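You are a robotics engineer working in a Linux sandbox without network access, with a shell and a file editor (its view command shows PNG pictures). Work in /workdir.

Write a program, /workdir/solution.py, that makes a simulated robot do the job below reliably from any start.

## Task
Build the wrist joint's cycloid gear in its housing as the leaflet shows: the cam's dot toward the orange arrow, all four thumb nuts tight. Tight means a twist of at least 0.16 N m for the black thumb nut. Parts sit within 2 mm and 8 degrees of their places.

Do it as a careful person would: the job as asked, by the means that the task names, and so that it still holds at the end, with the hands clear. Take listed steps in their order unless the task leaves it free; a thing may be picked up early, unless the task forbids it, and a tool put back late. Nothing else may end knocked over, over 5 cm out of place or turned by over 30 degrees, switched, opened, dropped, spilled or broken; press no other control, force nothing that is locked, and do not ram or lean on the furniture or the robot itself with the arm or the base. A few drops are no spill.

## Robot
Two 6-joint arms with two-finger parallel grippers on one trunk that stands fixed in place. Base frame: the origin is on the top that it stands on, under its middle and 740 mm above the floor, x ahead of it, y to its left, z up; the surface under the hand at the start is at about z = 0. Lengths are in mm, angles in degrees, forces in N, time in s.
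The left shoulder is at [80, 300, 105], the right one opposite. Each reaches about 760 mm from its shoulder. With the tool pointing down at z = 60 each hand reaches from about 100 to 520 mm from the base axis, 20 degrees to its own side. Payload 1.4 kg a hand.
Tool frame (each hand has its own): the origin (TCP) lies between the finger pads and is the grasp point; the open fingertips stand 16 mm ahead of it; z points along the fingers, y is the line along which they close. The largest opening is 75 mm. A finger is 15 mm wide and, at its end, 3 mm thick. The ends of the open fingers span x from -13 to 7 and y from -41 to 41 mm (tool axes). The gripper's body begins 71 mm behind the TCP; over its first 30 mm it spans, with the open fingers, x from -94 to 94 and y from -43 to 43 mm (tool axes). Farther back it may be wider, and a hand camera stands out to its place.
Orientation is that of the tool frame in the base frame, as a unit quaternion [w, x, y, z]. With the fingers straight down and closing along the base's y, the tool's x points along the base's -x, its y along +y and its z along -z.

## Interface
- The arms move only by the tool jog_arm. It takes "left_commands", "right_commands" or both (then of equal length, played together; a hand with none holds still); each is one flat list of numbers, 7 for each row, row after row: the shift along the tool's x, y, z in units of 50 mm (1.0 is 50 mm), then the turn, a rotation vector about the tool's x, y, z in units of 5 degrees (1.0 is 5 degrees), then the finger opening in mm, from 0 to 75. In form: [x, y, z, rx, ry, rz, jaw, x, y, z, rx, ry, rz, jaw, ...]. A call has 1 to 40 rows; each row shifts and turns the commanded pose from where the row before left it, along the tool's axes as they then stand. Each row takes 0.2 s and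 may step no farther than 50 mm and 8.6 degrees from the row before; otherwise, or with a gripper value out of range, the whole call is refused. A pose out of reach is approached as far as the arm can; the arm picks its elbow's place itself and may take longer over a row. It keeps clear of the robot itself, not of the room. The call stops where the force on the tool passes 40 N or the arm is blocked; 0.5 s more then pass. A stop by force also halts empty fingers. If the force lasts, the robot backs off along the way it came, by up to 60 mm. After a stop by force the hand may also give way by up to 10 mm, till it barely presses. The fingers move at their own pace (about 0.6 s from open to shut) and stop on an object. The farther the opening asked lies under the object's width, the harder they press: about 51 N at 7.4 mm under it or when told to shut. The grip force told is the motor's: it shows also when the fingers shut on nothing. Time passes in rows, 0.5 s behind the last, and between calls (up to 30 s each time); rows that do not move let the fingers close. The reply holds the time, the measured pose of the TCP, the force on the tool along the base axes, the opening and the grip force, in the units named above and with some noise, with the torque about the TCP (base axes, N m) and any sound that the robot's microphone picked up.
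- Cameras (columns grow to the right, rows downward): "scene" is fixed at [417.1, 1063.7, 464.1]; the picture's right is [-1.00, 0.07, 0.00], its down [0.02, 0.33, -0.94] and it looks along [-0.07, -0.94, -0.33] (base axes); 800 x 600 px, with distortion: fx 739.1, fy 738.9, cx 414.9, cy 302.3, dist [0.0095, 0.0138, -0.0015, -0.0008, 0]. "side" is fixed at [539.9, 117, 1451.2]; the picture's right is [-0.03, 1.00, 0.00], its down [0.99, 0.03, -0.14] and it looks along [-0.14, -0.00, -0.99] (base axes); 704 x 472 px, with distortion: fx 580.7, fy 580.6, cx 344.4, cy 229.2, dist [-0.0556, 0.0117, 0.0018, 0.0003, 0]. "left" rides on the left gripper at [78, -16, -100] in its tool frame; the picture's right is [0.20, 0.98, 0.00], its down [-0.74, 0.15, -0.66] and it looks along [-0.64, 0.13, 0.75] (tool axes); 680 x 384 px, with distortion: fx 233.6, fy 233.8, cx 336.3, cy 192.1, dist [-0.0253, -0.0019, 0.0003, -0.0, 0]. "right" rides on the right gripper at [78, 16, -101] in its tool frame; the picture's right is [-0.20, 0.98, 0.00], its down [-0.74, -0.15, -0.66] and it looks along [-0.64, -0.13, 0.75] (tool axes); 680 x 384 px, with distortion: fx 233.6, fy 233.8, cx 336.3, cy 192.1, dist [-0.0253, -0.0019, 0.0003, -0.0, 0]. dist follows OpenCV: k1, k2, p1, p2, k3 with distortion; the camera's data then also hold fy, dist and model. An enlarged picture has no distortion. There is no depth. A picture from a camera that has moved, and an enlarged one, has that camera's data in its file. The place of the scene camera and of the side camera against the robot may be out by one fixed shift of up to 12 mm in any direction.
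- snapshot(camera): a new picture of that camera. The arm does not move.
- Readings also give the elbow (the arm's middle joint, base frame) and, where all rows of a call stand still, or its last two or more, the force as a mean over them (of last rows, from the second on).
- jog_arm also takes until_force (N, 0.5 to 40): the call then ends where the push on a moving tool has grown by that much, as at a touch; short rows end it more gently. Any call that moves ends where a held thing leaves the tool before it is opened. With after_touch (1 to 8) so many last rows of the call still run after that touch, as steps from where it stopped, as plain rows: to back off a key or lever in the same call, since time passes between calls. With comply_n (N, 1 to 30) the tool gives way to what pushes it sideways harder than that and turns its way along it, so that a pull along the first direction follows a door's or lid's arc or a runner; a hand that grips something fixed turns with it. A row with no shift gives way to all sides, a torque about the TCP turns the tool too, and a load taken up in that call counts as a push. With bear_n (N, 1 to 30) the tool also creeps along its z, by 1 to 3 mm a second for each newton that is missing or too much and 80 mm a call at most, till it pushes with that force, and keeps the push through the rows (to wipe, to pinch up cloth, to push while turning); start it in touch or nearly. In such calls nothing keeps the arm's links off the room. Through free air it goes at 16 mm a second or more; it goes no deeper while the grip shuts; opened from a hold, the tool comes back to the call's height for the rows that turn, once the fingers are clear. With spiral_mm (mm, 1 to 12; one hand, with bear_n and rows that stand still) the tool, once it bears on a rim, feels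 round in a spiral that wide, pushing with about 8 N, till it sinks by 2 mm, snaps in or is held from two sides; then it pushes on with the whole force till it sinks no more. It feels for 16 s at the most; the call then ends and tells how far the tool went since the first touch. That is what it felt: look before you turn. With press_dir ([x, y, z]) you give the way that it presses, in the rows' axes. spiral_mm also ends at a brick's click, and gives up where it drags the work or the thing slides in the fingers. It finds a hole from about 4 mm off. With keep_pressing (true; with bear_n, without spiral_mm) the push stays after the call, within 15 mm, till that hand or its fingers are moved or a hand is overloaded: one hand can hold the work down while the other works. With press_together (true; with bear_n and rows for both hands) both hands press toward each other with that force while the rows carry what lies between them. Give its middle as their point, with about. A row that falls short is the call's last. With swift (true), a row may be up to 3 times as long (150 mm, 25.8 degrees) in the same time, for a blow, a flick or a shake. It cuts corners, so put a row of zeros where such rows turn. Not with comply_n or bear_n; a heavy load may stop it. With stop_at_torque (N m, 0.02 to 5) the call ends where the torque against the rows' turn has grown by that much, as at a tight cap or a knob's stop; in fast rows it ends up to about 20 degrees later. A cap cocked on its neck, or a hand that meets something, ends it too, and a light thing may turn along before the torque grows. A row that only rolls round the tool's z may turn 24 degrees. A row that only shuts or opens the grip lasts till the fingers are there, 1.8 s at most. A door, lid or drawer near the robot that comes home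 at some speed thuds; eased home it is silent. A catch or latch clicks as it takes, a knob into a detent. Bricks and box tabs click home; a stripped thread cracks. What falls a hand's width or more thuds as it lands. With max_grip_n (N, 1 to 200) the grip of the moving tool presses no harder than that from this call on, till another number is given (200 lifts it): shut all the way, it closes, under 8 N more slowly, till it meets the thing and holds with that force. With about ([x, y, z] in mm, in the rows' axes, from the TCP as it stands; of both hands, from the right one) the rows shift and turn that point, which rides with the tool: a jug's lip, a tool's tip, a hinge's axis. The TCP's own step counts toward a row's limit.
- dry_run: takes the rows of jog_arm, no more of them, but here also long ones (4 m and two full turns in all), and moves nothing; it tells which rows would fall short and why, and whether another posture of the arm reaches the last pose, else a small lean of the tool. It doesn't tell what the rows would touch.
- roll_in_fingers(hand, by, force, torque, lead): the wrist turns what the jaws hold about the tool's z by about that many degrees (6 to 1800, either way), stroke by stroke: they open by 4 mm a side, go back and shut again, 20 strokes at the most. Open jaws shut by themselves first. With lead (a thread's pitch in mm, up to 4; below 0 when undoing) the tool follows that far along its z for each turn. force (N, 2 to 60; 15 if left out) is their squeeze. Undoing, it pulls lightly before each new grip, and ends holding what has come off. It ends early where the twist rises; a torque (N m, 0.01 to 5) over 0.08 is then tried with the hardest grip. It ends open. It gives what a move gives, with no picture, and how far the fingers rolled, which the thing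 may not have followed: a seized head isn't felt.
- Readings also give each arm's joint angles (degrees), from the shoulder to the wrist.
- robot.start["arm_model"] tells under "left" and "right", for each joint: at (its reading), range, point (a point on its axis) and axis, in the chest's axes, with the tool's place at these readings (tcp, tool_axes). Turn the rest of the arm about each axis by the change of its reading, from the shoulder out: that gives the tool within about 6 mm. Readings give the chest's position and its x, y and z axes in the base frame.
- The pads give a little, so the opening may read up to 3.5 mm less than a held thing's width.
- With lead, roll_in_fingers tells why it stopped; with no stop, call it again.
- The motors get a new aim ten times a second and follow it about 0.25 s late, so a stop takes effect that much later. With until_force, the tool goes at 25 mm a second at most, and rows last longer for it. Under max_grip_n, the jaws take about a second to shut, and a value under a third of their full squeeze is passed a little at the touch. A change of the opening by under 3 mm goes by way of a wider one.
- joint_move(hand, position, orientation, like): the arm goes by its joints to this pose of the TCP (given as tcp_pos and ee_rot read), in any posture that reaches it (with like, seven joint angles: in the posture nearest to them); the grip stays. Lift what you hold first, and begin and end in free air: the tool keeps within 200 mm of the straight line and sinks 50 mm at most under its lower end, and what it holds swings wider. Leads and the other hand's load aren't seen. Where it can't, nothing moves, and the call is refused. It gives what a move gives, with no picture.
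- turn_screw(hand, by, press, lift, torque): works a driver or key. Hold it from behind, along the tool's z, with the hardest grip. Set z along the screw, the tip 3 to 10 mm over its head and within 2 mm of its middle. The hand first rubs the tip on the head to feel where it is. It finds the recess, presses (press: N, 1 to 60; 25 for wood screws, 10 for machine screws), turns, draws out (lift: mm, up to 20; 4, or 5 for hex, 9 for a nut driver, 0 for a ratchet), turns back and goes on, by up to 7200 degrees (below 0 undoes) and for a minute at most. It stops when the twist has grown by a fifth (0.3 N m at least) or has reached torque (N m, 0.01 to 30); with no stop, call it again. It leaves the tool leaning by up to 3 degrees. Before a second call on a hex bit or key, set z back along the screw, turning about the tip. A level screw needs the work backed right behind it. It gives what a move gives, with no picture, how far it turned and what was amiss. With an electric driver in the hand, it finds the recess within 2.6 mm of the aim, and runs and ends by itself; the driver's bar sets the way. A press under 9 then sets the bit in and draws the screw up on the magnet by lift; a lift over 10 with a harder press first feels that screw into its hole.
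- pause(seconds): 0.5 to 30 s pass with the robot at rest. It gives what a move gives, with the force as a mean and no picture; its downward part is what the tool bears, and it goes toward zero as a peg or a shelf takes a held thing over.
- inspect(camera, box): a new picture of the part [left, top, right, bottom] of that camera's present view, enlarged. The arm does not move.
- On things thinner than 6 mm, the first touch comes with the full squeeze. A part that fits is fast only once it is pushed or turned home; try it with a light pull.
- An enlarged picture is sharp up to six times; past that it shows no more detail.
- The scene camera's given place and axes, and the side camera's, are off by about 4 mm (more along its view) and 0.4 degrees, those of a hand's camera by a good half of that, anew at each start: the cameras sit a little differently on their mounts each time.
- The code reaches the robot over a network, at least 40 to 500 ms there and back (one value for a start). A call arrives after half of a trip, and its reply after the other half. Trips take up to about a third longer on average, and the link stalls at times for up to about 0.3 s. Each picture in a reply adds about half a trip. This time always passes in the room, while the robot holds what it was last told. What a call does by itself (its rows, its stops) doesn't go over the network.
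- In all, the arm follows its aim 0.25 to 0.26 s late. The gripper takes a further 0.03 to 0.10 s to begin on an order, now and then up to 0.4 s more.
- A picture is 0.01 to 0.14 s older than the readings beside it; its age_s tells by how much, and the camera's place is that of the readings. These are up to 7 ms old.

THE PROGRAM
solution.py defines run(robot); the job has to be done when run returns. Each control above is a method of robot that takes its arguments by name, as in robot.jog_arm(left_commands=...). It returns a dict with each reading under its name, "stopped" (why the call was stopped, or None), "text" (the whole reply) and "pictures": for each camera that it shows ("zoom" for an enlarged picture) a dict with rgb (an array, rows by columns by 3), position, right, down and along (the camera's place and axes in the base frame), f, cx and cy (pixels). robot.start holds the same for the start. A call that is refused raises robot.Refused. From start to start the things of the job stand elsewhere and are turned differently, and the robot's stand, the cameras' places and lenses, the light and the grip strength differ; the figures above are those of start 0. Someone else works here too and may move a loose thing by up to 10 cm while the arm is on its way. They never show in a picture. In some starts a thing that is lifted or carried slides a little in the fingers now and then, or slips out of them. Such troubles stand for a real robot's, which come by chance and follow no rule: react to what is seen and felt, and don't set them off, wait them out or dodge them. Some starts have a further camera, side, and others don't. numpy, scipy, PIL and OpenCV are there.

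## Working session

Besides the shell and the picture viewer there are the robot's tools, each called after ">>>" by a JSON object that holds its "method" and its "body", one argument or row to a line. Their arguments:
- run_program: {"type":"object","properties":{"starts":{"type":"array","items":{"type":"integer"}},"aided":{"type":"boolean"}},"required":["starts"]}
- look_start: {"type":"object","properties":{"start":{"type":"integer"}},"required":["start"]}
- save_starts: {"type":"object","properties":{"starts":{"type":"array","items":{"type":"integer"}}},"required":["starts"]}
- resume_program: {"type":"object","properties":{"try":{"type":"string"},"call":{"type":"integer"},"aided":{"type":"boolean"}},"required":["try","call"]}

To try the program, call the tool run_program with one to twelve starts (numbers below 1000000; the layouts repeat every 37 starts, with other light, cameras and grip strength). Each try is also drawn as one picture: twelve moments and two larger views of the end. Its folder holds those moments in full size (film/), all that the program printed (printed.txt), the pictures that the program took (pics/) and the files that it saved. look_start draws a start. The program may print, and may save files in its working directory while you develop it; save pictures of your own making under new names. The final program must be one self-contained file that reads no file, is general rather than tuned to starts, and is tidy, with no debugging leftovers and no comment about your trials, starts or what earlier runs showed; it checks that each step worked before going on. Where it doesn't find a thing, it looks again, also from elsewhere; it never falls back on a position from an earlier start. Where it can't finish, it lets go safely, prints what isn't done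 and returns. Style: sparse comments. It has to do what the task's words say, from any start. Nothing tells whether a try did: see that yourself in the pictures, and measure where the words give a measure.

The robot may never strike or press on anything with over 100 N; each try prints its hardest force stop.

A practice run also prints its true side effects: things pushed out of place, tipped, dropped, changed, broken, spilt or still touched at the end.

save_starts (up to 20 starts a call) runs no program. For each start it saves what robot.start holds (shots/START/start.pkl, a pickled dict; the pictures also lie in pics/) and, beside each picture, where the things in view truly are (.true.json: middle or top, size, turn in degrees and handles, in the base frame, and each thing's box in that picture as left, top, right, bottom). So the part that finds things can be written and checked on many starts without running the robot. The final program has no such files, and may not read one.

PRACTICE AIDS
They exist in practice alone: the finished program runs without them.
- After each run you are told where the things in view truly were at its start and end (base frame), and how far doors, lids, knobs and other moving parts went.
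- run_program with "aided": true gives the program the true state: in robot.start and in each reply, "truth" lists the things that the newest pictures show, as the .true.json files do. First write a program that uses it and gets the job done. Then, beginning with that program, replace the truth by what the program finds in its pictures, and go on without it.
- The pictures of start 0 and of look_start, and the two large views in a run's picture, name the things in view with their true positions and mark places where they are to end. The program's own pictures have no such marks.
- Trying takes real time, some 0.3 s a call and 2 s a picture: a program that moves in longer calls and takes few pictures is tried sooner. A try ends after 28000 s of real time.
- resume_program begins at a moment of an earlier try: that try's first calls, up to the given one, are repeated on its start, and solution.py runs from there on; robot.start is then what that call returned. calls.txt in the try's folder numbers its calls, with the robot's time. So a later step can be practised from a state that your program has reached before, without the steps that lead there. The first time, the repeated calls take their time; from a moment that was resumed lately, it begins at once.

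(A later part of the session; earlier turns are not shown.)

>>> {"method": "run_program", "body": {
  "starts": [112,113,114,115,117,123,124,127,130,131,133,135]
}}

```text
start 112: the program ran to its end; ended at 1624 s after 1176 calls; force stops 0; side effects: none; picture: runs/027_start112/film.png
truly, at the start (base frame, mm): eccentric cam middle [425.0, 133.0, 9.0], turned -166.0 degrees; bronze roller middle [332.0, 317.0, 8.0], turned 21.0 degrees; bronze roller middle [423.0, 214.0, 8.0], turned -58.0 degrees; bronze roller middle [329.0, 373.0, 8.0], turned -132.0 degrees; bronze roller middle [230.0, 214.0, 8.0], turned -19.0 degrees; bronze roller middle [252.0, -22.0, 8.0], turned 128.0 degrees; bronze roller middle [302.0, 477.0, 8.0], turned -176.0 degrees; bronze roller middle [420.0, 393.0, 8.0], turned -116.0 degrees; bronze roller middle [163.0, 334.0, 8.0], turned 18.0 degrees; cycloid disc middle [343.0, 227.0, 12.0], turned -175.0 degrees; output flange middle [161.0, 163.0, 20.0], turned 8.0 degrees; ball bearing middle [203.0, 85.0, 5.0], turned -140.0 degrees; gear cover middle [364.0, -142.0, 11.0], turned -97.0 degrees; black thumb nut middle [341.0, -31.0, 8.0], turned -167.0 degrees; black thumb nut middle [186.0, -84.0, 8.0], turned -71.0 degrees; black thumb nut middle [359.0, -314.0, 8.0], turned -87.0 degrees
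truly, at the end (base frame, mm): eccentric cam middle [315.0, 88.0, 65.0], turned -89.0 degrees; bronze roller middle [340.0, 116.0, 64.0], turned -14.0 degrees; bronze roller middle [351.0, 90.0, 64.0], turned -87.0 degrees; bronze roller middle [290.0, 116.0, 64.0], turned 158.0 degrees; bronze roller middle [341.0, 65.0, 64.0], turned -39.0 degrees; bronze roller middle [315.0, 54.0, 64.0], turned 149.0 degrees; bronze roller middle [289.0, 64.0, 64.0], turned 92.0 degrees; bronze roller middle [279.0, 90.0, 64.0], turned -175.0 degrees; bronze roller middle [315.0, 126.0, 64.0], turned -73.0 degrees; cycloid disc middle [316.0, 87.0, 68.0], turned 116.0 degrees; output flange middle [315.0, 90.0, 94.0], turned 13.0 degrees; ball bearing middle [315.0, 90.0, 90.0], turned -90.0 degrees; gear cover middle [315.0, 90.0, 97.0], turned -90.0 degrees; black thumb nut middle [365.0, 40.0, 101.0], turned 158.0 degrees; black thumb nut middle [265.0, 140.0, 101.0], turned -77.0 degrees; black thumb nut middle [265.0, 40.0, 101.0], turned -67.0 degrees
The gear is built.

start 113: the program ran to its end; ended at 1932 s after 1487 calls; force stops 0; side effects: none; picture: runs/027_start113/film.png
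truly, at the start (base frame, mm): eccentric cam middle [294.0, -69.0, 9.0], turned 171.0 degrees; bronze roller middle [322.0, -10.0, 8.0], turned -15.0 degrees; bronze roller middle [260.0, 78.0, 8.0], turned 89.0 degrees; bronze roller middle [388.0, 123.0, 8.0], turned -177.0 degrees; bronze roller middle [423.0, -203.0, 8.0], turned 105.0 degrees; bronze roller middle [401.0, -11.0, 8.0], turned -49.0 degrees; bronze roller middle [234.0, -109.0, 8.0], turned -25.0 degrees; bronze roller middle [386.0, 73.0, 8.0], turned 143.0 degrees; bronze roller middle [358.0, -111.0, 8.0], turned -125.0 degrees; cycloid disc middle [58.0, -128.0, 12.0], turned -4.0 degrees; output flange middle [165.0, -184.0, 20.0], turned 4.0 degrees; ball bearing middle [524.0, -463.0, 5.0], turned 157.0 degrees; gear cover middle [274.0, -397.0, 11.0], turned -156.0 degrees; black thumb nut middle [145.0, -436.0, 8.0], turned -133.0 degrees; black thumb nut middle [401.0, -376.0, 8.0], turned 166.0 degrees; black thumb nut middle [422.0, -468.0, 8.0], turned 53.0 degrees
truly, at the end (base frame, mm): eccentric cam middle [315.0, -212.0, 65.0], turned -89.0 degrees; bronze roller middle [341.0, -185.0, 64.0], turned -26.0 degrees; bronze roller middle [279.0, -210.0, 64.0], turned 69.0 degrees; bronze roller middle [290.0, -235.0, 64.0], turned 144.0 degrees; bronze roller middle [341.0, -235.0, 64.0], turned 62.0 degrees; bronze roller middle [315.0, -174.0, 64.0], turned -78.0 degrees; bronze roller middle [351.0, -210.0, 64.0], turned -47.0 degrees; bronze roller middle [290.0, -184.0, 64.0], turned 124.0 degrees; bronze roller middle [315.0, -246.0, 64.0], turned -177.0 degrees; cycloid disc middle [314.0, -212.0, 68.0], turned -38.0 degrees; output flange middle [315.0, -210.0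, 94.0], turned 13.0 degrees; gear cover middle [316.0, -209.0, 97.0], turned -90.0 degrees; black thumb nut middle [265.0, -160.0, 101.0], turned -57.0 degrees; black thumb nut middle [365.0, -260.0, 101.0], turned 152.0 degrees; black thumb nut middle [365.0, -160.0, 101.0], turned 59.0 degrees; black thumb nut middle [265.0, -260.0, 101.0], turned -134.0 degrees
The gear is built.

start 114: the program ran to its end; ended at 1978 s after 1397 calls; force stops 0; side effects: none; picture: runs/027_start114/film.png
truly, at the start (base frame, mm): eccentric cam middle [452.0, 96.0, 9.0], turned -161.0 degrees; bronze roller middle [231.0, 170.0, 8.0], turned -156.0 degrees; bronze roller middle [594.0, 291.0, 8.0], turned 161.0 degrees; bronze roller middle [253.0, 221.0, 8.0], turned 52.0 degrees; bronze roller middle [282.0, 190.0, 8.0], turned 78.0 degrees; bronze roller middle [433.0, 304.0, 8.0], turned -58.0 degrees; bronze roller middle [484.0, 186.0, 8.0], turned -15.0 degrees; bronze roller middle [548.0, 339.0, 8.0], turned -172.0 degrees; bronze roller middle [525.0, 142.0, 8.0], turned -66.0 degrees; cycloid disc middle [334.0, 320.0, 12.0], turned -7.0 degrees; output flange middle [194.0, -96.0, 20.0], turned 61.0 degrees; ball bearing middle [115.0, 33.0, 5.0], turned 34.0 degrees; gear cover middle [286.0, -10.0, 11.0], turned -133.0 degrees; black thumb nut middle [241.0, 118.0, 8.0], turned 150.0 degrees; black thumb nut middle [208.0, -191.0, 8.0], turned 129.0 degrees; black thumb nut middle [6.0, 79.0, 8.0], turned 125.0 degrees
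truly, at the end (base frame, mm): eccentric cam middle [356.0, 122.0, 65.0], turned -135.0 degrees; bronze roller middle [357.0, 88.0, 64.0], turned -151.0 degrees; bronze roller middle [321.0, 124.0, 64.0], turned 155.0 degrees; bronze roller middle [383.0, 98.0, 64.0], turned 46.0 degrees; bronze roller middle [332.0, 98.0, 64.0], turned 73.0 degrees; bronze roller middle [357.0, 160.0, 64.0], turned -84.0 degrees; bronze roller middle [393.0, 124.0, 64.0], turned -1.0 degrees; bronze roller middle [331.0, 149.0, 64.0], turned 153.0 degrees; bronze roller middle [383.0, 149.0, 64.0], turned -78.0 degrees; cycloid disc middle [355.0, 122.0, 68.0], turned 19.0 degrees; output flange middle [357.0, 123.0, 94.0], turned 122.0 degrees; ball bearing middle [357.0, 124.0, 90.0], turned 79.0 degrees; gear cover middle [358.0, 124.0, 97.0], turned -45.0 degrees; black thumb nut middle [357.0, 53.0, 101.0], turned -130.0 degrees; black thumb nut middle [286.0, 124.0, 101.0], turned 121.0 degrees; black thumb nut middle [428.0, 124.0, 101.0], turned 126.0 degrees
Mishap: the left arm was stopped: out of reach.
The gear is built.

start 115: the program ran to its end; ended at 2050 s after 1280 calls; force stops 0; side effects: none; picture: runs/027_start115/film.png
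truly, at the start (base frame, mm): eccentric cam middle [378.0, 38.0, 9.0], turned -45.0 degrees; bronze roller middle [433.0, -280.0, 8.0], turned 155.0 degrees; bronze roller middle [454.0, 69.0, 8.0], turned -98.0 degrees; bronze roller middle [273.0, -306.0, 8.0], turned -94.0 degrees; bronze roller middle [539.0, 95.0, 8.0], turned 77.0 degrees; bronze roller middle [379.0, 94.0, 8.0], turned -126.0 degrees; bronze roller middle [136.0, 18.0, 8.0], turned -71.0 degrees; bronze roller middle [346.0, -1.0, 8.0], turned 82.0 degrees; bronze roller middle [408.0, -105.0, 8.0], turned 102.0 degrees; cycloid disc middle [187.0, 162.0, 12.0], turned -136.0 degrees; output flange middle [186.0, -221.0, 20.0], turned -88.0 degrees; ball bearing middle [160.0, -500.0, 5.0], turned 38.0 degrees; gear cover middle [379.0, -382.0, 11.0], turned -83.0 degrees; black thumb nut middle [255.0, -430.0, 8.0], turned 14.0 degrees; black thumb nut middle [350.0, -630.0, 8.0], turned 102.0 degrees; black thumb nut middle [612.0, -485.0, 8.0], turned -160.0 degrees
truly, at the end (base frame, mm): eccentric cam middle [315.0, -212.0, 65.0], turned -90.0 degrees; bronze roller middle [341.0, -236.0, 64.0], turned 175.0 degrees; bronze roller middle [279.0, -210.0, 64.0], turned -118.0 degrees; bronze roller middle [315.0, -246.0, 64.0], turned -25.0 degrees; bronze roller middle [290.0, -235.0, 64.0], turned -12.0 degrees; bronze roller middle [315.0, -174.0, 64.0], turned -101.0 degrees; bronze roller middle [341.0, -184.0, 64.0], turned 72.0 degrees; bronze roller middle [351.0, -210.0, 64.0], turned 95.0 degrees; cycloid disc middle [316.0, -212.0, 68.0], turned 167.0 degrees; output flange middle [315.0, -210.0, 94.0], turned -90.0 degrees; gear cover middle [315.0, -209.0, 97.0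], turned 0.0 degrees; black thumb nut middle [265.0, -160.0, 101.0], turned 43.0 degrees; black thumb nut middle [265.0, -260.0, 101.0], turned 125.0 degrees; black thumb nut middle [365.0, -160.0, 101.0], turned -163.0 degrees; black thumb nut middle [365.0, -260.0, 101.0], turned 135.0 degrees; leaflet middle [564.0, -210.0, 133.0], turned -90.0 degrees
Mishap: no free way for the right arm.
Mishap: no free way for the right arm.
Mishap: no free way for the right arm.
The gear is built.

start 117: the program ran to its end; ended at 1976 s after 1337 calls; force stops 0; side effects: none; picture: runs/027_start117/film.png
truly, at the start (base frame, mm): eccentric cam middle [608.0, 352.0, 9.0], turned 40.0 degrees; bronze roller middle [264.0, 134.0, 8.0], turned 16.0 degrees; bronze roller middle [460.0, 69.0, 8.0], turned 151.0 degrees; bronze roller middle [544.0, 149.0, 8.0], turned -145.0 degrees; bronze roller middle [533.0, 478.0, 8.0], turned -173.0 degrees; bronze roller middle [354.0, 345.0, 8.0], turned 45.0 degrees; bronze roller middle [283.0, 192.0, 8.0], turned 176.0 degrees; bronze roller middle [553.0, 342.0, 8.0], turned -30.0 degrees; bronze roller middle [506.0, 294.0, 8.0], turned 34.0 degrees; cycloid disc middle [689.0, 179.0, 12.0], turned 44.0 degrees; output flange middle [117.0, 131.0, 20.0], turned -50.0 degrees; ball bearing middle [281.0, -268.0, 5.0], turned 63.0 degrees; gear cover middle [270.0, -43.0, 11.0], turned -147.0 degrees; black thumb nut middle [170.0, -121.0, 8.0], turned 149.0 degrees; black thumb nut middle [111.0, -176.0, 8.0], turned 81.0 degrees; black thumb nut middle [220.0, 109.0, 8.0], turned -113.0 degrees
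truly, at the end (base frame, mm): eccentric cam middle [356.0, 122.0, 65.0], turned -135.0 degrees; bronze roller middle [331.0, 99.0, 64.0], turned 11.0 degrees; bronze roller middle [383.0, 98.0, 64.0], turned 153.0 degrees; bronze roller middle [357.0, 160.0, 64.0], turned -151.0 degrees; bronze roller middle [321.0, 124.0, 64.0], turned 121.0 degrees; bronze roller middle [393.0, 124.0, 64.0], turned 30.0 degrees; bronze roller middle [357.0, 88.0, 64.0], turned -178.0 degrees; bronze roller middle [331.0, 149.0, 64.0], turned -56.0 degrees; bronze roller middle [383.0, 149.0, 64.0], turned 1.0 degrees; cycloid disc middle [355.0, 121.0, 68.0], turned 71.0 degrees; output flange middle [357.0, 124.0, 94.0], turned -33.0 degrees; ball bearing middle [357.0, 124.0, 90.0], turned 118.0 degrees; gear cover middle [358.0, 124.0, 97.0], turned -135.0 degrees; black thumb nut middle [357.0, 194.0, 101.0], turned 174.0 degrees; black thumb nut middle [286.0, 124.0, 101.0], turned 137.0 degrees; black thumb nut middle [357.0, 53.0, 101.0], turned -62.0 degrees
The gear is built.

start 123: the program ran to its end; ended at 2424 s after 1778 calls; force stops 0; side effects: none; picture: runs/027_start123/film.png
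truly, at the start (base frame, mm): eccentric cam middle [179.0, -95.0, 9.0], turned -31.0 degrees; bronze roller middle [276.0, 101.0, 8.0], turned -139.0 degrees; bronze roller middle [215.0, 66.0, 8.0], turned 42.0 degrees; bronze roller middle [186.0, 4.0, 8.0], turned -67.0 degrees; bronze roller middle [213.0, 167.0, 8.0], turned -17.0 degrees; bronze roller middle [49.0, 160.0, 8.0], turned -105.0 degrees; bronze roller middle [357.0, 255.0, 8.0], turned 63.0 degrees; bronze roller middle [198.0, 290.0, 8.0], turned 28.0 degrees; bronze roller middle [380.0, 80.0, 8.0], turned 70.0 degrees; cycloid disc middle [273.0, 10.0, 12.0], turned -11.0 degrees; output flange middle [643.0, -318.0, 20.0], turned -123.0 degrees; ball bearing middle [488.0, -60.0, 5.0], turned 164.0 degrees; gear cover middle [531.0, -175.0, 11.0], turned -54.0 degrees; black thumb nut middle [255.0, -74.0, 8.0], turned -120.0 degrees; black thumb nut middle [362.0, -205.0, 8.0], turned 145.0 degrees; black thumb nut middle [371.0, -335.0, 8.0], turned -37.0 degrees
truly, at the end (base frame, mm): eccentric cam middle [373.0, -69.0, 65.0], turned -44.0 degrees; bronze roller middle [408.0, -67.0, 64.0], turned -174.0 degrees; bronze roller middle [372.0, -31.0, 64.0], turned 1.0 degrees; bronze roller middle [397.0, -42.0, 64.0], turned -93.0 degrees; bronze roller middle [346.0, -41.0, 64.0], turned -52.0 degrees; bronze roller middle [346.0, -93.0, 64.0], turned -101.0 degrees; bronze roller middle [335.0, -67.0, 64.0], turned 19.0 degrees; bronze roller middle [371.0, -103.0, 64.0], turned -138.0 degrees; bronze roller middle [397.0, -93.0, 64.0], turned 55.0 degrees; cycloid disc middle [372.0, -68.0, 68.0], turned -45.0 degrees; output flange middle [371.0, -67.0, 94.0], turned -97.0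 degrees; ball bearing middle [372.0, -67.0, 90.0], turned 28.0 degrees; gear cover middle [372.0, -67.0, 97.0], turned -45.0 degrees; black thumb nut middle [442.0, -67.0, 101.0], turned -151.0 degrees; black thumb nut middle [301.0, -67.0, 101.0], turned 162.0 degrees; black thumb nut middle [371.0, 4.0, 101.0], turned -36.0 degrees
The gear is built.

start 124: the program ran to its end; ended at 1967 s after 1474 calls; force stops 0; side effects: none; picture: runs/027_start124/film.png
truly, at the start (base frame, mm): eccentric cam middle [236.0, 176.0, 9.0], turned -56.0 degrees; bronze roller middle [460.0, 320.0, 8.0], turned 48.0 degrees; bronze roller middle [223.0, 246.0, 8.0], turned -45.0 degrees; bronze roller middle [367.0, 316.0, 8.0], turned -1.0 degrees; bronze roller middle [439.0, 293.0, 8.0], turned -164.0 degrees; bronze roller middle [559.0, 258.0, 8.0], turned -52.0 degrees; bronze roller middle [587.0, 233.0, 8.0], turned -23.0 degrees; bronze roller middle [460.0, 243.0, 8.0], turned 120.0 degrees; bronze roller middle [391.0, 241.0, 8.0], turned -80.0 degrees; cycloid disc middle [371.0, 440.0, 12.0], turned -137.0 degrees; output flange middle [194.0, 119.0, 20.0], turned 67.0 degrees; ball bearing middle [181.0, -257.0, 5.0], turned -125.0 degrees; gear cover middle [283.0, -49.0, 11.0], turned -132.0 degrees; black thumb nut middle [259.0, 81.0, 8.0], turned -76.0 degrees; black thumb nut middle [224.0, -210.0, 8.0], turned -166.0 degrees; black thumb nut middle [86.0, -2.0, 8.0], turned -73.0 degrees
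truly, at the end (base frame, mm): eccentric cam middle [356.0, 122.0, 65.0], turned -136.0 degrees; bronze roller middle [357.0, 160.0, 64.0], turned 22.0 degrees; bronze roller middle [383.0, 98.0, 64.0], turned -80.0 degrees; bronze roller middle [383.0, 149.0, 64.0], turned -47.0 degrees; bronze roller middle [393.0, 124.0, 64.0], turned -170.0 degrees; bronze roller middle [331.0, 149.0, 64.0], turned -88.0 degrees; bronze roller middle [321.0, 124.0, 64.0], turned -38.0 degrees; bronze roller middle [357.0, 88.0, 64.0], turned 106.0 degrees; bronze roller middle [332.0, 98.0, 64.0], turned -106.0 degrees; cycloid disc middle [356.0, 123.0, 68.0], turned -135.0 degrees; output flange middle [357.0, 124.0, 94.0], turned 71.0 degrees; ball bearing middle [357.0, 123.0, 90.0], turned -81.0 degrees; gear cover middle [357.0, 123.0, 97.0], turned -45.0 degrees; black thumb nut middle [357.0, 53.0, 101.0], turned -9.0 degrees; black thumb nut middle [428.0, 124.0, 101.0], turned -157.0 degrees; black thumb nut middle [357.0, 194.0, 101.0], turned -93.0 degrees
Mishap: the bearing has left the fingers.
The gear is built.

start 127: the program ran to its end; ended at 2074 s after 1270 calls; force stops 0; side effects: none; picture: runs/027_start127/film.png
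truly, at the start (base frame, mm): eccentric cam middle [520.0, 226.0, 9.0], turned 66.0 degrees; bronze roller middle [470.0, 113.0, 8.0], turned 20.0 degrees; bronze roller middle [450.0, 213.0, 8.0], turned 162.0 degrees; bronze roller middle [243.0, 77.0, 8.0], turned 131.0 degrees; bronze roller middle [520.0, 144.0, 8.0], turned -30.0 degrees; bronze roller middle [591.0, 321.0, 8.0], turned -113.0 degrees; bronze roller middle [440.0, 360.0, 8.0], turned 131.0 degrees; bronze roller middle [349.0, 435.0, 8.0], turned -8.0 degrees; bronze roller middle [324.0, 372.0, 8.0], turned -98.0 degrees; cycloid disc middle [344.0, 292.0, 12.0], turned 76.0 degrees; output flange middle [204.0, 238.0, 20.0], turned 78.0 degrees; ball bearing middle [222.0, -197.0, 5.0], turned 10.0 degrees; gear cover middle [252.0, -71.0, 11.0], turned -138.0 degrees; black thumb nut middle [156.0, 152.0, 8.0], turned -70.0 degrees; black thumb nut middle [125.0, -29.0, 8.0], turned -94.0 degrees; black thumb nut middle [43.0, -141.0, 8.0], turned 159.0 degrees
truly, at the end (base frame, mm): bronze roller middle [321.0, 124.0, 64.0], turned -3.0 degrees; bronze roller middle [332.0, 98.0, 64.0], turned 146.0 degrees; bronze roller middle [383.0, 98.0, 64.0], turned -45.0 degrees; bronze roller middle [357.0, 160.0, 64.0], turned -126.0 degrees; bronze roller middle [393.0, 124.0, 64.0], turned 116.0 degrees; bronze roller middle [332.0, 149.0, 64.0], turned -94.0 degrees; bronze roller middle [383.0, 149.0, 64.0], turned -112.0 degrees; cycloid disc middle [355.0, 121.0, 68.0], turned 71.0 degrees; output flange middle [357.0, 124.0, 94.0], turned 19.0 degrees; ball bearing middle [358.0, 124.0, 90.0], turned 44.0 degrees; gear cover middle [358.0, 124.0, 97.0], turned -45.0 degrees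; black thumb nut middle [357.0, 53.0, 101.0], turned -102.0 degrees; black thumb nut middle [357.0, 194.0, 101.0], turned -65.0 degrees; black thumb nut middle [286.0, 124.0, 101.0], turned -113.0 degrees; black thumb nut middle [428.0, 124.0, 101.0], turned 90.0 degrees
The gear is built.

start 130: the program ran to its end; ended at 2024 s after 1603 calls; force stops 0; side effects: none; picture: runs/027_start130/film.png
truly, at the start (base frame, mm): eccentric cam middle [649.0, 100.0, 9.0], turned -58.0 degrees; bronze roller middle [505.0, 75.0, 8.0], turned -96.0 degrees; bronze roller middle [442.0, 178.0, 8.0], turned -169.0 degrees; bronze roller middle [216.0, 167.0, 8.0], turned 93.0 degrees; bronze roller middle [710.0, 145.0, 8.0], turned 109.0 degrees; bronze roller middle [280.0, 106.0, 8.0], turned -24.0 degrees; bronze roller middle [321.0, 131.0, 8.0], turned 152.0 degrees; bronze roller middle [614.0, 191.0, 8.0], turned 135.0 degrees; bronze roller middle [487.0, 157.0, 8.0], turned -70.0 degrees; cycloid disc middle [336.0, 294.0, 12.0], turned 124.0 degrees; output flange middle [124.0, -4.0, 20.0], turned 54.0 degrees; ball bearing middle [1.0, -168.0, 5.0], turned -136.0 degrees; gear cover middle [239.0, -124.0, 11.0], turned -35.0 degrees; black thumb nut middle [254.0, -379.0, 8.0], turned -76.0 degrees; black thumb nut middle [369.0, 164.0, 8.0], turned -170.0 degrees; black thumb nut middle [118.0, -242.0, 8.0], turned -2.0 degrees
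truly, at the end (base frame, mm): eccentric cam middle [356.0, 51.0, 65.0], turned -133.0 degrees; bronze roller middle [383.0, 28.0, 64.0], turned -136.0 degrees; bronze roller middle [393.0, 53.0, 64.0], turned -164.0 degrees; bronze roller middle [357.0, 89.0, 64.0], turned 89.0 degrees; bronze roller middle [321.0, 53.0, 64.0], turned 74.0 degrees; bronze roller middle [357.0, 17.0, 64.0], turned -50.0 degrees; bronze roller middle [332.0, 27.0, 64.0], turned 137.0 degrees; bronze roller middle [332.0, 78.0, 64.0], turned 109.0 degrees; bronze roller middle [383.0, 78.0, 64.0], turned -83.0 degrees; cycloid disc middle [355.0, 51.0, 68.0], turned 71.0 degrees; output flange middle [357.0, 53.0, 94.0], turned 71.0 degrees; ball bearing middle [357.0, 52.0, 90.0], turned -122.0 degrees; gear cover middle [357.0, 52.0, 97.0], turned 45.0 degrees; black thumb nut middle [286.0, 53.0, 101.0], turned -24.0 degrees; black thumb nut middle [357.0, -18.0, 101.0], turned -160.0 degrees; black thumb nut middle [428.0, 53.0, 101.0], turned 130.0 degrees
The gear is built.

start 131: the program ran to its end; ended at 1787 s after 1211 calls; force stops 0; side effects: none; picture: runs/027_start131/film.png
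truly, at the start (base frame, mm): eccentric cam middle [238.0, 346.0, 9.0], turned 59.0 degrees; bronze roller middle [358.0, 212.0, 8.0], turned 148.0 degrees; bronze roller middle [292.0, 340.0, 8.0], turned -94.0 degrees; bronze roller middle [128.0, 467.0, 8.0], turned -16.0 degrees; bronze roller middle [127.0, 235.0, 8.0], turned 96.0 degrees; bronze roller middle [81.0, 486.0, 8.0], turned 12.0 degrees; bronze roller middle [344.0, 304.0, 8.0], turned -41.0 degrees; bronze roller middle [294.0, 556.0, 8.0], turned -110.0 degrees; bronze roller middle [113.0, 427.0, 8.0], turned 79.0 degrees; cycloid disc middle [518.0, 509.0, 12.0], turned -149.0 degrees; output flange middle [180.0, 72.0, 20.0], turned 36.0 degrees; ball bearing middle [469.0, -121.0, 5.0], turned -25.0 degrees; gear cover middle [327.0, 25.0, 11.0], turned -89.0 degrees; black thumb nut middle [307.0, -99.0, 8.0], turned -108.0 degrees; black thumb nut middle [158.0, -205.0, 8.0], turned -170.0 degrees; black thumb nut middle [95.0, 68.0, 8.0], turned 26.0 degrees
truly, at the end (base frame, mm): eccentric cam middle [265.0, 187.0, 65.0], turned -89.0 degrees; bronze roller middle [265.0, 154.0, 64.0], turned 47.0 degrees; bronze roller middle [301.0, 190.0, 64.0], turned -125.0 degrees; bronze roller middle [265.0, 226.0, 64.0], turned -125.0 degrees; bronze roller middle [239.0, 164.0, 64.0], turned 86.0 degrees; bronze roller middle [239.0, 216.0, 64.0], turned -87.0 degrees; bronze roller middle [291.0, 165.0, 64.0], turned -89.0 degrees; bronze roller middle [229.0, 190.0, 64.0], turned 169.0 degrees; bronze roller middle [291.0, 215.0, 64.0], turned -77.0 degrees; cycloid disc middle [266.0, 186.0, 68.0], turned 116.0 degrees; output flange middle [265.0, 190.0, 94.0], turned 64.0 degrees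; ball bearing middle [265.0, 190.0, 90.0], turned -15.0 degrees; gear cover middle [266.0, 190.0, 97.0], turned -90.0 degrees; black thumb nut middle [215.0, 240.0, 101.0], turned -118.0 degrees; black thumb nut middle [215.0, 140.0, 101.0], turned -149.0 degrees; black thumb nut middle [315.0, 140.0, 101.0], turned -19.0 degrees
Mishap: the right arm was stopped: out of reach.
The gear is built.

start 133: the program ran to its end; ended at 1216 s after 948 calls; force stops 0; side effects: none; picture: runs/027_start133/film.png
truly, at the start (base frame, mm): eccentric cam middle [161.0, 192.0, 9.0], turned 121.0 degrees; bronze roller middle [435.0, -209.0, 8.0], turned 55.0 degrees; bronze roller middle [188.0, 73.0, 8.0], turned -103.0 degrees; bronze roller middle [163.0, -32.0, 8.0], turned 35.0 degrees; bronze roller middle [225.0, -165.0, 8.0], turned 84.0 degrees; bronze roller middle [62.0, -115.0, 8.0], turned 81.0 degrees; bronze roller middle [330.0, -49.0, 8.0], turned 83.0 degrees; bronze roller middle [281.0, -62.0, 8.0], turned 138.0 degrees; bronze roller middle [287.0, -169.0, 8.0], turned 17.0 degrees; cycloid disc middle [261.0, 48.0, 12.0], turned 157.0 degrees; output flange middle [457.0, -91.0, 20.0], turned -164.0 degrees; ball bearing middle [231.0, -269.0, 5.0], turned -161.0 degrees; gear cover middle [516.0, -320.0, 11.0], turned -33.0 degrees; black thumb nut middle [691.0, -267.0, 8.0], turned -57.0 degrees; black thumb nut middle [401.0, -248.0, 8.0], turned -32.0 degrees; black thumb nut middle [404.0, -454.0, 8.0], turned -135.0 degrees
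truly, at the end (base frame, mm): eccentric cam middle [373.0, -140.0, 65.0], turned -46.0 degrees; bronze roller middle [397.0, -113.0, 64.0], turned 100.0 degrees; bronze roller middle [346.0, -163.0, 64.0], turned 178.0 degrees; bronze roller middle [336.0, -138.0, 64.0], turned 0.0 degrees; bronze roller middle [346.0, -112.0, 64.0], turned 100.0 degrees; bronze roller middle [371.0, -174.0, 64.0], turned 75.0 degrees; bronze roller middle [407.0, -138.0, 64.0], turned 98.0 degrees; bronze roller middle [371.0, -102.0, 64.0], turned 102.0 degrees; bronze roller middle [397.0, -164.0, 64.0], turned -18.0 degrees; cycloid disc middle [374.0, -141.0, 68.0], turned 109.0 degrees; output flange middle [372.0, -138.0, 94.0], turned -148.0 degrees; ball bearing middle [371.0, -138.0, 90.0], turned -116.0 degrees; gear cover middle [372.0, -137.0, 97.0], turned -45.0 degrees; black thumb nut middle [371.0, -67.0, 108.0], turned -22.0 degrees; black thumb nut middle [442.0, -138.0, 108.0], turned 3.0 degrees; black thumb nut middle [301.0, -138.0, 108.0], turned -82.0 degrees
Mishap: the right arm was stopped: out of reach.
Mishap: no thumb nut can be got at.
Mishap: no thumb nut can be got at.
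Mishap: no thumb nut can be got at.
Mishap: no thumb nut can be got at.
Mishap: no thumb nut can be got at.
Mishap: no thumb nut can be got at.
Mishap: no thumb nut can be got at.
Mishap: no thumb nut can be got at.
Mishap: no thumb nut can be got at.
Mishap: no thumb nut can be got at.
Mishap: no thumb nut can be got at.
Mishap: no thumb nut can be got at.
Mishap: no thumb nut can be got at.
Mishap: no thumb nut can be got at.
Mishap: no thumb nut can be got at.
Mishap: no thumb nut can be got at.
Mishap: no thumb nut can be got at.
Mishap: no thumb nut can be got at.
Mishap: no thumb nut can be got at.
Mishap: no thumb nut can be got at.
Mishap: no thumb nut can be got at.
Mishap: no thumb nut can be got at.
Mishap: no thumb nut can be got at.
Mishap: no thumb nut can be got at.
Mishap: no thumb nut can be got at.
Mishap: no thumb nut can be got at.
Mishap: no thumb nut can be got at.
Mishap: no thumb nut can be got at.
Mishap: no thumb nut can be got at.
Mishap: no thumb nut can be got at.
Mishap: no thumb nut can be got at.
Mishap: no thumb nut can be got at.
Mishap: no thumb nut can be got at.
Mishap: no thumb nut can be got at.
Mishap: no thumb nut can be got at.
Mishap: no thumb nut can be got at.
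Mishap: no thumb nut can be got at.
Mishap: no thumb nut can be got at.
Mishap: no thumb nut can be got at.
Mishap: no thumb nut can be got at.
Stopping: it did not work in several tries.
Not done: 1 x thumb nut not set in, 4 x thumb nut not tight.

start 135: the program ran to its end; ended at 2349 s after 1432 calls; force stops 0; side effects: none; picture: runs/027_start135/film.png
truly, at the start (base frame, mm): eccentric cam middle [179.0, 132.0, 9.0], turned -21.0 degrees; bronze roller middle [465.0, 226.0, 8.0], turned 38.0 degrees; bronze roller middle [246.0, 219.0, 8.0], turned -129.0 degrees; bronze roller middle [438.0, 330.0, 8.0], turned 33.0 degrees; bronze roller middle [520.0, 356.0, 8.0], turned 147.0 degrees; bronze roller middle [390.0, 236.0, 8.0], turned 67.0 degrees; bronze roller middle [478.0, 147.0, 8.0], turned 130.0 degrees; bronze roller middle [433.0, 37.0, 8.0], turned -15.0 degrees; bronze roller middle [276.0, 417.0, 8.0], turned 111.0 degrees; cycloid disc middle [581.0, 261.0, 12.0], turned -48.0 degrees; output flange middle [157.0, 36.0, 20.0], turned -28.0 degrees; ball bearing middle [209.0, -170.0, 5.0], turned 120.0 degrees; gear cover middle [256.0, -50.0, 11.0], turned -137.0 degrees; black thumb nut middle [150.0, -204.0, 8.0], turned 110.0 degrees; black thumb nut middle [1.0, -88.0, 8.0], turned 147.0 degrees; black thumb nut middle [81.0, -132.0, 8.0], turned -164.0 degrees
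truly, at the end (base frame, mm): eccentric cam middle [355.0, 122.0, 65.0], turned -137.0 degrees; bronze roller middle [357.0, 160.0, 64.0], turned 6.0 degrees; bronze roller middle [332.0, 149.0, 64.0], turned 123.0 degrees; bronze roller middle [357.0, 87.0, 64.0], turned 78.0 degrees; bronze roller middle [332.0, 98.0, 64.0], turned -9.0 degrees; bronze roller middle [321.0, 124.0, 64.0], turned 27.0 degrees; cycloid disc middle [354.0, 123.0, 68.0], turned -33.0 degrees; output flange middle [357.0, 124.0, 94.0], turned -32.0 degrees; ball bearing middle [357.0, 124.0, 90.0], turned 165.0 degrees; gear cover middle [357.0, 123.0, 97.0], turned -45.0 degrees; black thumb nut middle [357.0, 194.0, 101.0], turned -160.0 degrees; black thumb nut middle [428.0, 124.0, 101.0], turned 9.0 degrees; black thumb nut middle [357.0, 53.0, 101.0], turned 129.0 degrees; black thumb nut middle [286.0, 124.0, 101.0], turned 135.0 degrees
Mishap: the left arm was stopped: stopped in row 4 (left hand): the held thing left the tool; the commanded pose is now the measured one.
Mishap: the left arm was stopped: stopped in row 9 (left hand): the held thing left the tool; the commanded pose is now the measured one.
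The gear is built.
```

```bash
cd /workdir && cp -r mod /tmp/mod_v27 && grep -n -E "TROUBLE|LOST|PLAN thumb|blob black" runs/027_start133/log.txt | cut -c1-120 | head -24; for s in 115 114 131 133; do echo == $s; grep -B4 -m1 TROUBLE runs/027_start$s/log.txt | cut -c1-250; done; tail -3 runs/027_start115/log.txt | cut -c1-150
```

```text
46:  92.6   52 blob black [ 404.23 -459.35    9.  ] thumb nut
54:  92.6   55 blob black [276.63 -78.8    9.  ] None
62:  92.6   58 blob black [ 400.53 -252.91    9.  ] thumb nut
70:  92.6   61 blob black [ 423.68 -217.93    9.  ] None
88: 120.9   69 blob black [ 55.89 217.49   9.  ] None
97: 132.5   74 blob black [ 692.83 -271.03    9.  ] thumb nut
105: 132.5   79 blob black [ 777.31 -123.42    9.  ] thumb nut
111: 149.7   82 blob black [ 77.25 243.22   9.  ] None
116: 149.7   85 blob black [341.41 143.06   9.  ] None
119: 149.7   86 blob black [161.94 195.04   9.  ] cam
122: 149.7   87 blob black [-107.43  235.4     9.  ] None
128: 168.3   91 blob black [353.12 149.37   9.  ] None
134: 173.6   92 TROUBLE the right arm was stopped: out of reach
138: 177.4   95 blob black [ 58.43 228.42   9.  ] None
159: 206.4  102 LOST roller [190.26  73.74   0.  ]
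269: 307.8  121 blob black [ 35.62 213.82   7.5 ] None
320: 348.2  127 blob black [504.97 -69.97   7.5 ] None
361: 381.4  132 blob black [ 308.5  -102.17    7.5 ] None
440: 448.7  143 blob black [ 303.92 -103.56    7.5 ] None
525: 518.9  155 blob black [ 210.2  -256.96    7.5 ] None
655: 614.8  173 LOST flange [451.43 -90.19   0.  ]
660: 622.2  176 blob black [167.56 505.54   7.5 ] None
662: 622.2  176 blob black [428.62 289.95   7.5 ] None
664: 622.2  176 blob black [424.12 299.73   7.5 ] None
== 115
 954.3  198   look 0.75 318 [-0.02  0.    0.03  0.03 -0.11 -0.19] 300
 954.3  199   misfit thumb nut 0.98 84 301
 954.3  199 SITS thumb nut [ 1.26  1.07 -0.   -0.37 -0.32 -0.18]
 954.3  199 PLAN thumb nut 2 2.8 True 10.0
 954.3  204 TROUBLE no free way for the right arm
== 114
1746.0  245   misfit thumb nut 0.98 84 389
1746.0  245 NUT -0.26 [-0.28  0.94] True
1748.8  245   ! left hand out of reach, approached as far as the arm can: row 5 (row 5: joint 4 at its end (1 is at the shoulder); short by 4.0 mm and 0.0 degrees)
1749.7  245 ANEW [ 0.    0.37 -0.71  0.44 -0.07 -0.01]
1749.7  245 TROUBLE the left arm was stopped: out of reach
== 131
 516.0  173 SITS roller [-0.19 -0.33 -0.    0.01  0.34 -0.16]
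 516.0  189 PLAN roller 7 15.48 False 10.0
 540.0  190   ! right hand out of reach, approached as far as the arm can: row 18 (row 18: the arm would meet the robot's body; short by 9.0 mm and 0.0 degrees)
 540.8  190 ANEW [-0.01 -0.13 -0.03 -0.16 -0.1  -0.  ]
 540.8  190 TROUBLE the right arm was stopped: out of reach
== 133
 168.3   92 sight cam right  q [79.82 43.16 56.53 58.31 -2.91 -7.23] moved [ 0.    0.   -0.41  1.96 -1.14  4.  ] lag [ 0.12  0.88 -0.86  0.36 -0.13  0.17]
 171.8   92     steer [ -1.32   7.89 -24.78] -> [ 1.94 -0.03  3.37] lag [ 0.21  0.47 -0.11  0.07  0.01  0.15] [-0.8 -4.6 -1.4]
 172.8   92   ! right hand out of reach, approached as far as the arm can: row 2 (row 2: the arm would meet the other arm; short by 6.0 mm and 0.0 degrees)
 173.6   92 ANEW [ 0.03  0.12 -0.08  0.03  0.1   0.01]
 173.6   92 TROUBLE the right arm was stopped: out of reach
2039.3  259   misfit thumb nut 0.98 84 407
2039.3  259 NUT 0.25 [-0.76  0.03] True
2042.6  259     steer [ 0.  0. 35.] -> [-1.36  0.28 -4.82] lag [-0.07  0.55 -1.74  1.41  0.18 -0.07] [-1.5 -0.3 -0.9]
```

```bash
cd /workdir && cat mod/60_room.py
```

```text
# ---------------------------------------------------------------- what stands where

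class Room:
    def __init__(self, arms):
        self.arms = arms
        self.housing = None
        self.leaflet = None
        self.things = []

    def loose(self, kind=None):
        held = [arm.load for arm in self.arms]
        return [t for t in self.things if t.seat is None and t not in held and kind in (None, t.kind)]

    def built(self, kind=None):
        return [t for t in self.things if t.seat is not None and kind in (None, t.kind)]

    def balls(self, arm, q, jaw, load=None):
        """The centres and radii of an arm's balls, with those of a (shape, hold) in its fingers."""
        balls = body_balls(arm.side, jaw)
        if load:
            points = apply(load[1], load[0].samples[::5, :3])
            balls = np.r_[balls, np.c_[np.full(len(points), 6), points, np.ones(len(points))]]
        links = arm.frames(q)[:, :, :3]
        centres = np.empty((len(q), len(balls), 3))
        for link in range(1, 7):
            own = balls[:, 0] == link
            centres[:, own] = balls[own, 1:4] @ links[:, link, :, :3].swapaxes(1, 2) + links[:, link, None, :, 3]
        return centres, balls[:, 4], balls[:, 0]

    def arm_bulk(self, arm, links=range(7)):
        centres, radii, link = self.balls(arm, arm.q[None], arm.width)
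        return solid([(x, y, r, z - r, z + r) for (x, y, z), r, k in zip(centres[0], radii, link)
                      if r > 9 and k in links])

    def fixtures(self):
        """The solids that stay put, each with its pose and the berth to give it."""
        found = [(shape, pose, 10) for shape, pose in POLE]
        found += [(ARM_FOOT, shift(*arm.true_foot()[:2]), 4) for arm in self.arms]
        if self.housing is not None:
            found += [(WALL, self.housing, 5), (HOUSING_FOOT, self.housing, 0)]
            unseen = [self.housing @ LEAFLET_PLACE @ shift(x, -10) for x in (-70, 70)]
            found += [(LEAFLET, pose, 1) for pose in (unseen if self.leaflet is None else [self.leaflet])]
        return found

    def screens(self, arm, but=None, near=None, parts=True):
        """What may hide a thing from an arm's camera, besides its own hand; near a point, only what stands there."""
        found = [(shape, pose) for shape, pose, _ in self.fixtures()]
        if near is None:
            found += [(self.arm_bulk(other, range(3 if other is arm else 7)), np.eye(4)) for other in self.arms]
        found += [(t.kind.shape, t.pose) for t in self.things if parts and t is not but and t is not arm.load
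                  and (near is None or norm(t.middle() - near) < 150 + t.kind.radius)]
        if arm.load and arm.load is not but:
            found.append((arm.load.kind.shape, arm.held_pose()))
        if self.housing is not None and but is not HOUSING:
            found += [(HOUSING, self.housing), (PLATE_MARGIN, self.housing)]
        return found

    def clearance(self, arm, q, jaw, load=None, enough=60.0):
        """How far the arm keeps from everything, for each row of joint angles; the other arm is at rest."""
        centres, radii, link = self.balls(arm, np.atleast_2d(q), jaw, load)
        gaps = np.minimum(centres[..., 2] - radii, enough)
        solids = [(shape, pose, berth, None) for shape, pose, berth in self.fixtures()]
        solids += [(t.kind.shape, t.pose, 0, t.kind.radius + t.kind.height) for t in self.things if t is not arm.load]
        if self.housing is not None:
            solids.append((HOUSING, self.housing, 0, 105))
        for shape, pose, berth, bound in solids:
            if bound:
                near = norm(centres - pose[:3, 3], axis=-1) - radii - bound < gaps.min(1, keepdims=True)
            else:
                near = np.broadcast_to(radii > 3 if shape is WALL else link > 1, gaps.shape)
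            rows, columns = np.nonzero(near)
            if len(rows):
                away = distance_to(shape, apply(inv(pose), centres[near])) - radii[columns] - berth
                gaps[near] = np.minimum(gaps[near], away)
        big = radii > 7
        other = self.arms[arm is self.arms[0]]
        there, sizes, _ = self.balls(other, other.rest[None], 75)
        for mine, theirs, size, berth in ((big, there[:, sizes > 7], sizes[sizes > 7], 20),
                                          (big & (link == 6), centres[:, link < 3], radii[link < 3], 0)):
            apart = norm(centres[:, mine, None] - theirs[:, None], axis=-1) - radii[mine, None] - size - berth
            gaps[:, mine] = np.minimum(gaps[:, mine], apart.min(-1))
        return gaps.min(1)

    def crowding(self, arm, q, jaw):
        """How deep the hand comes into the space that the robot keeps free round its own body."""
        centres, radii, link = self.balls(arm, q, jaw)
        hand = centres[:, link == 6]
        gaps = distance_to(BODY_BOXES, hand.reshape(-1, 3)).reshape(hand.shape[:2]) - radii[link == 6]
        return (17 - gaps.min(1)).clip(0)

    def route(self, arm, goal, berth, rng):
        """Corners of a short way in joint space that keeps a berth, less only near its ends."""
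        load, jaw = arm.cargo(), max(arm.jaw, arm.width)
        ends = np.array([arm.aimed(), goal])
        end_gaps = self.clearance(arm, ends, jaw, load)
        end_tools = arm.tool(ends)
        weights = np.array([1, 1, 0.8, 0.7, 0.6, 0.5])

        def free(q):
            away = norm(arm.tool(q)[:, None, :3, 3] - end_tools[:, :3, 3], axis=-1)
            needed = np.minimum(berth, (end_gaps - 1 - 0.15 * end_gaps.clip(0) + 0.08 * away).min(1))
            return self.clearance(arm, q, jaw, load, enough=berth + 1) >= needed

        def passable(a, b):
            return free(np.linspace(a, b, 3 + int(norm((b - a) * weights) / DEG / 1.2))).all()

        if passable(*ends):
            return ends[1:]
        raised = np.vstack([arm.joints(shift(z=rise) @ end_tools @ spin(1, -lean * DEG))
                            for rise, lean in ((30, 0), (60, 0), (60, 12), (110, 15), (170, 30))])
        nodes = np.r_[ends, raised[~np.isnan(raised[:, 0])]]
        checked = {}
        for spread in (0.1, 0.25, 0.5):
            blend = rng.random((40, 1))
            extra = ends[0] + blend * (ends[1] - ends[0])
            extra[:, 1:4] += rng.random((40, 1)) * (READY[1:4] - extra[:, 1:4])
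            extra = np.clip(extra + rng.normal(0, spread, extra.shape), LOWEST, HIGHEST)
            extra = extra[(arm.strain(extra) < 0.5) & (extra[:, 1:4].sum(1) < 3.6)]
            nodes = np.r_[nodes, extra[free(extra)]]
            lengths = norm((nodes[:, None] - nodes) * weights, axis=-1) + 0.05
            for _ in range(60):
                for edge, good in checked.items():
                    if not good:
                        lengths[edge] = lengths[edge[::-1]] = np.inf
                before = dijkstra(lengths, indices=1, return_predecessors=True)[1]
                if before[0] < 0:
                    break
                way = [0]
                while way[-1] != 1:
                    way.append(before[way[-1]])
                for edge in zip(way, way[1:]):
                    if edge not in checked:
                        checked[edge] = passable(*nodes[list(edge)])
                    if not checked[edge]:
                        break
                else:
                    return nodes[way[1:]]
        raise Trouble(f"no free way for the {arm.name} arm")
```

```bash
cd /workdir && grep -n -E "PLAN thumb" runs/027_start133/log.txt | head -7; awk '$1>985 && $1<1075' runs/027_start133/log.txt | grep -v -E "steer|settle|push|miss|look|hold" | tail -22 | cut -c1-130; grep "calib" runs/027_start133/log.txt | cut -c1-130; echo; awk '$1>=954.3 && $1<1000' runs/027_start115/log.txt | cut -c1-150 | sed -n 3,16p; ls runs/027_start133/*.state
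```

```text
783: 730.5  197 PLAN thumb nut 0 2.52 True 10.0
802: 764.3  210 PLAN thumb nut 0 1.08 True 10.0
839: 793.5  215 PLAN thumb nut 1 0.53 True 10.0
872: 823.8  220 PLAN thumb nut 2 5.13 True 10.0
949: 875.4  227 PLAN thumb nut 3 inf False 10.0
987: 905.5  240 PLAN thumb nut 3 inf False 10.0
998: 914.2  244 PLAN thumb nut 3 inf False 10.0
1059.8  344   ident thumb nut 0 0.84 95 [ 780.89 -122.14   -1.81] 0.0 449
1059.8  345   ident thumb nut 48 0.63 82 [ 782.28 -122.21    5.77] -151.37 450
1059.8  346   ident thumb nut 90 0.59 119 [ 770.08 -130.51   10.7 ] 39.63 451
1059.8  346   ident thumb nut 180 0.5 111 [ 782.08 -121.43   16.41] 0.0 452
1059.8  346 blob black [ 778.48 -122.51    7.5 ] thumb nut
1059.8  346   ident thumb nut 0 0.59 22 [292.54  79.36   0.18] -0.0 453
1059.8  346 blob black [279.96 101.51   7.5 ] None
1059.8  346 survey right [ 16.29  21.48  71.24  54.14   3.05 -73.88] []
1059.8  347 PLAN thumb nut 3 inf False 10.0
1059.8  350 LOST thumb nut [ 780.89 -122.14    0.  ]
1059.8  350 TROUBLE no thumb nut can be got at
1069.0  351   ident thumb nut 0 0.9 94 [ 780.43 -118.25   -1.3 ] -0.0 454
1069.0  352   ident thumb nut 48 0.61 84 [ 782.9 -114.3    4.4] -132.82 455
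1069.0  353   ident thumb nut 90 0.6 120 [ 768.86 -124.52   11.02] 28.36 456
1069.0  353   ident thumb nut 180 0.63 114 [ 783.11 -116.85   16.42] 0.0 457
1069.0  353 blob black [ 781.3  -117.62    7.5 ] thumb nut
1069.0  353   ident thumb nut 0 0.76 21 [223.34 -60.46   0.05] -0.0 458
1069.0  353 blob black [215.71 -50.84   7.5 ] None
1069.0  353 survey right [ 23.34   7.81  87.78  49.72  21.58 -84.58] []
1069.0  354 PLAN thumb nut 3 inf False 10.0
1069.0  357 LOST thumb nut [ 780.43 -118.25    0.  ]
1069.0  357 TROUBLE no thumb nut can be got at
  43.7   22 calib right [-0.    0.78 -0.61  3.75 -0.21 -3.02] [12.45  1.7  -3.3 ] [-0.63  0.17 -0.45] [ 0.12 -2.63  0.28] chi [ 1.
  79.9   40 calib left [ 0.74 -0.35  1.87  0.09  1.48 -2.2 ] [4.21 3.96 2.87] [ 0.24  0.03 -0.24] [-0.01  1.38  0.98] chi [5.04 3.

 954.3  199   misfit thumb nut 0.98 84 301
 954.3  199 SITS thumb nut [ 1.26  1.07 -0.   -0.37 -0.32 -0.18]
 954.3  199 PLAN thumb nut 2 2.8 True 10.0
 954.3  204 TROUBLE no free way for the right arm
 954.3  204 PLAN thumb nut 2 4.57 True 10.0
 954.3  209 TROUBLE no free way for the right arm
 954.3  209 PLAN thumb nut 2 5.32 True 10.0
 954.3  214 TROUBLE no free way for the right arm
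 954.3  214 PLAN thumb nut 2 4.77 True 10.0
 980.1  219   ident thumb nut 0 0.98 95 [ 615.32 -489.34    0.92] -0.0 302
 980.1  219 sight thumb nut right  q [-20.3   43.6   61.06  37.01  -5.09  -9.22] moved [ 0.    0.   -0.   -2.47  3.45  0.92] lag [ 0.18  0.21 -0.14  0
 983.0  219     steer [  5.92   3.69 -25.1 ] -> [-0.08 -2.42  2.24] lag [0.25 0.2  0.02 0.1  0.13 0.29] [-2.7  0.8  1.1]
 984.4  219     steer [  3.82   1.76 -14.67] -> [-0.14 -3.19  3.82] lag [ 0.34  0.2   0.38 -0.27  0.18  0.36] [-1.2  0.  -0.5]
 985.4  219     settle [ 0.97  3.06 -6.72] -> [-0.17 -0.17 -0.35]
runs/027_start133/bearing.state
runs/027_start133/cam.state
runs/027_start133/cover.state
runs/027_start133/disc.state
runs/027_start133/flange.state
runs/027_start133/roller.state
runs/027_start133/survey.state
```

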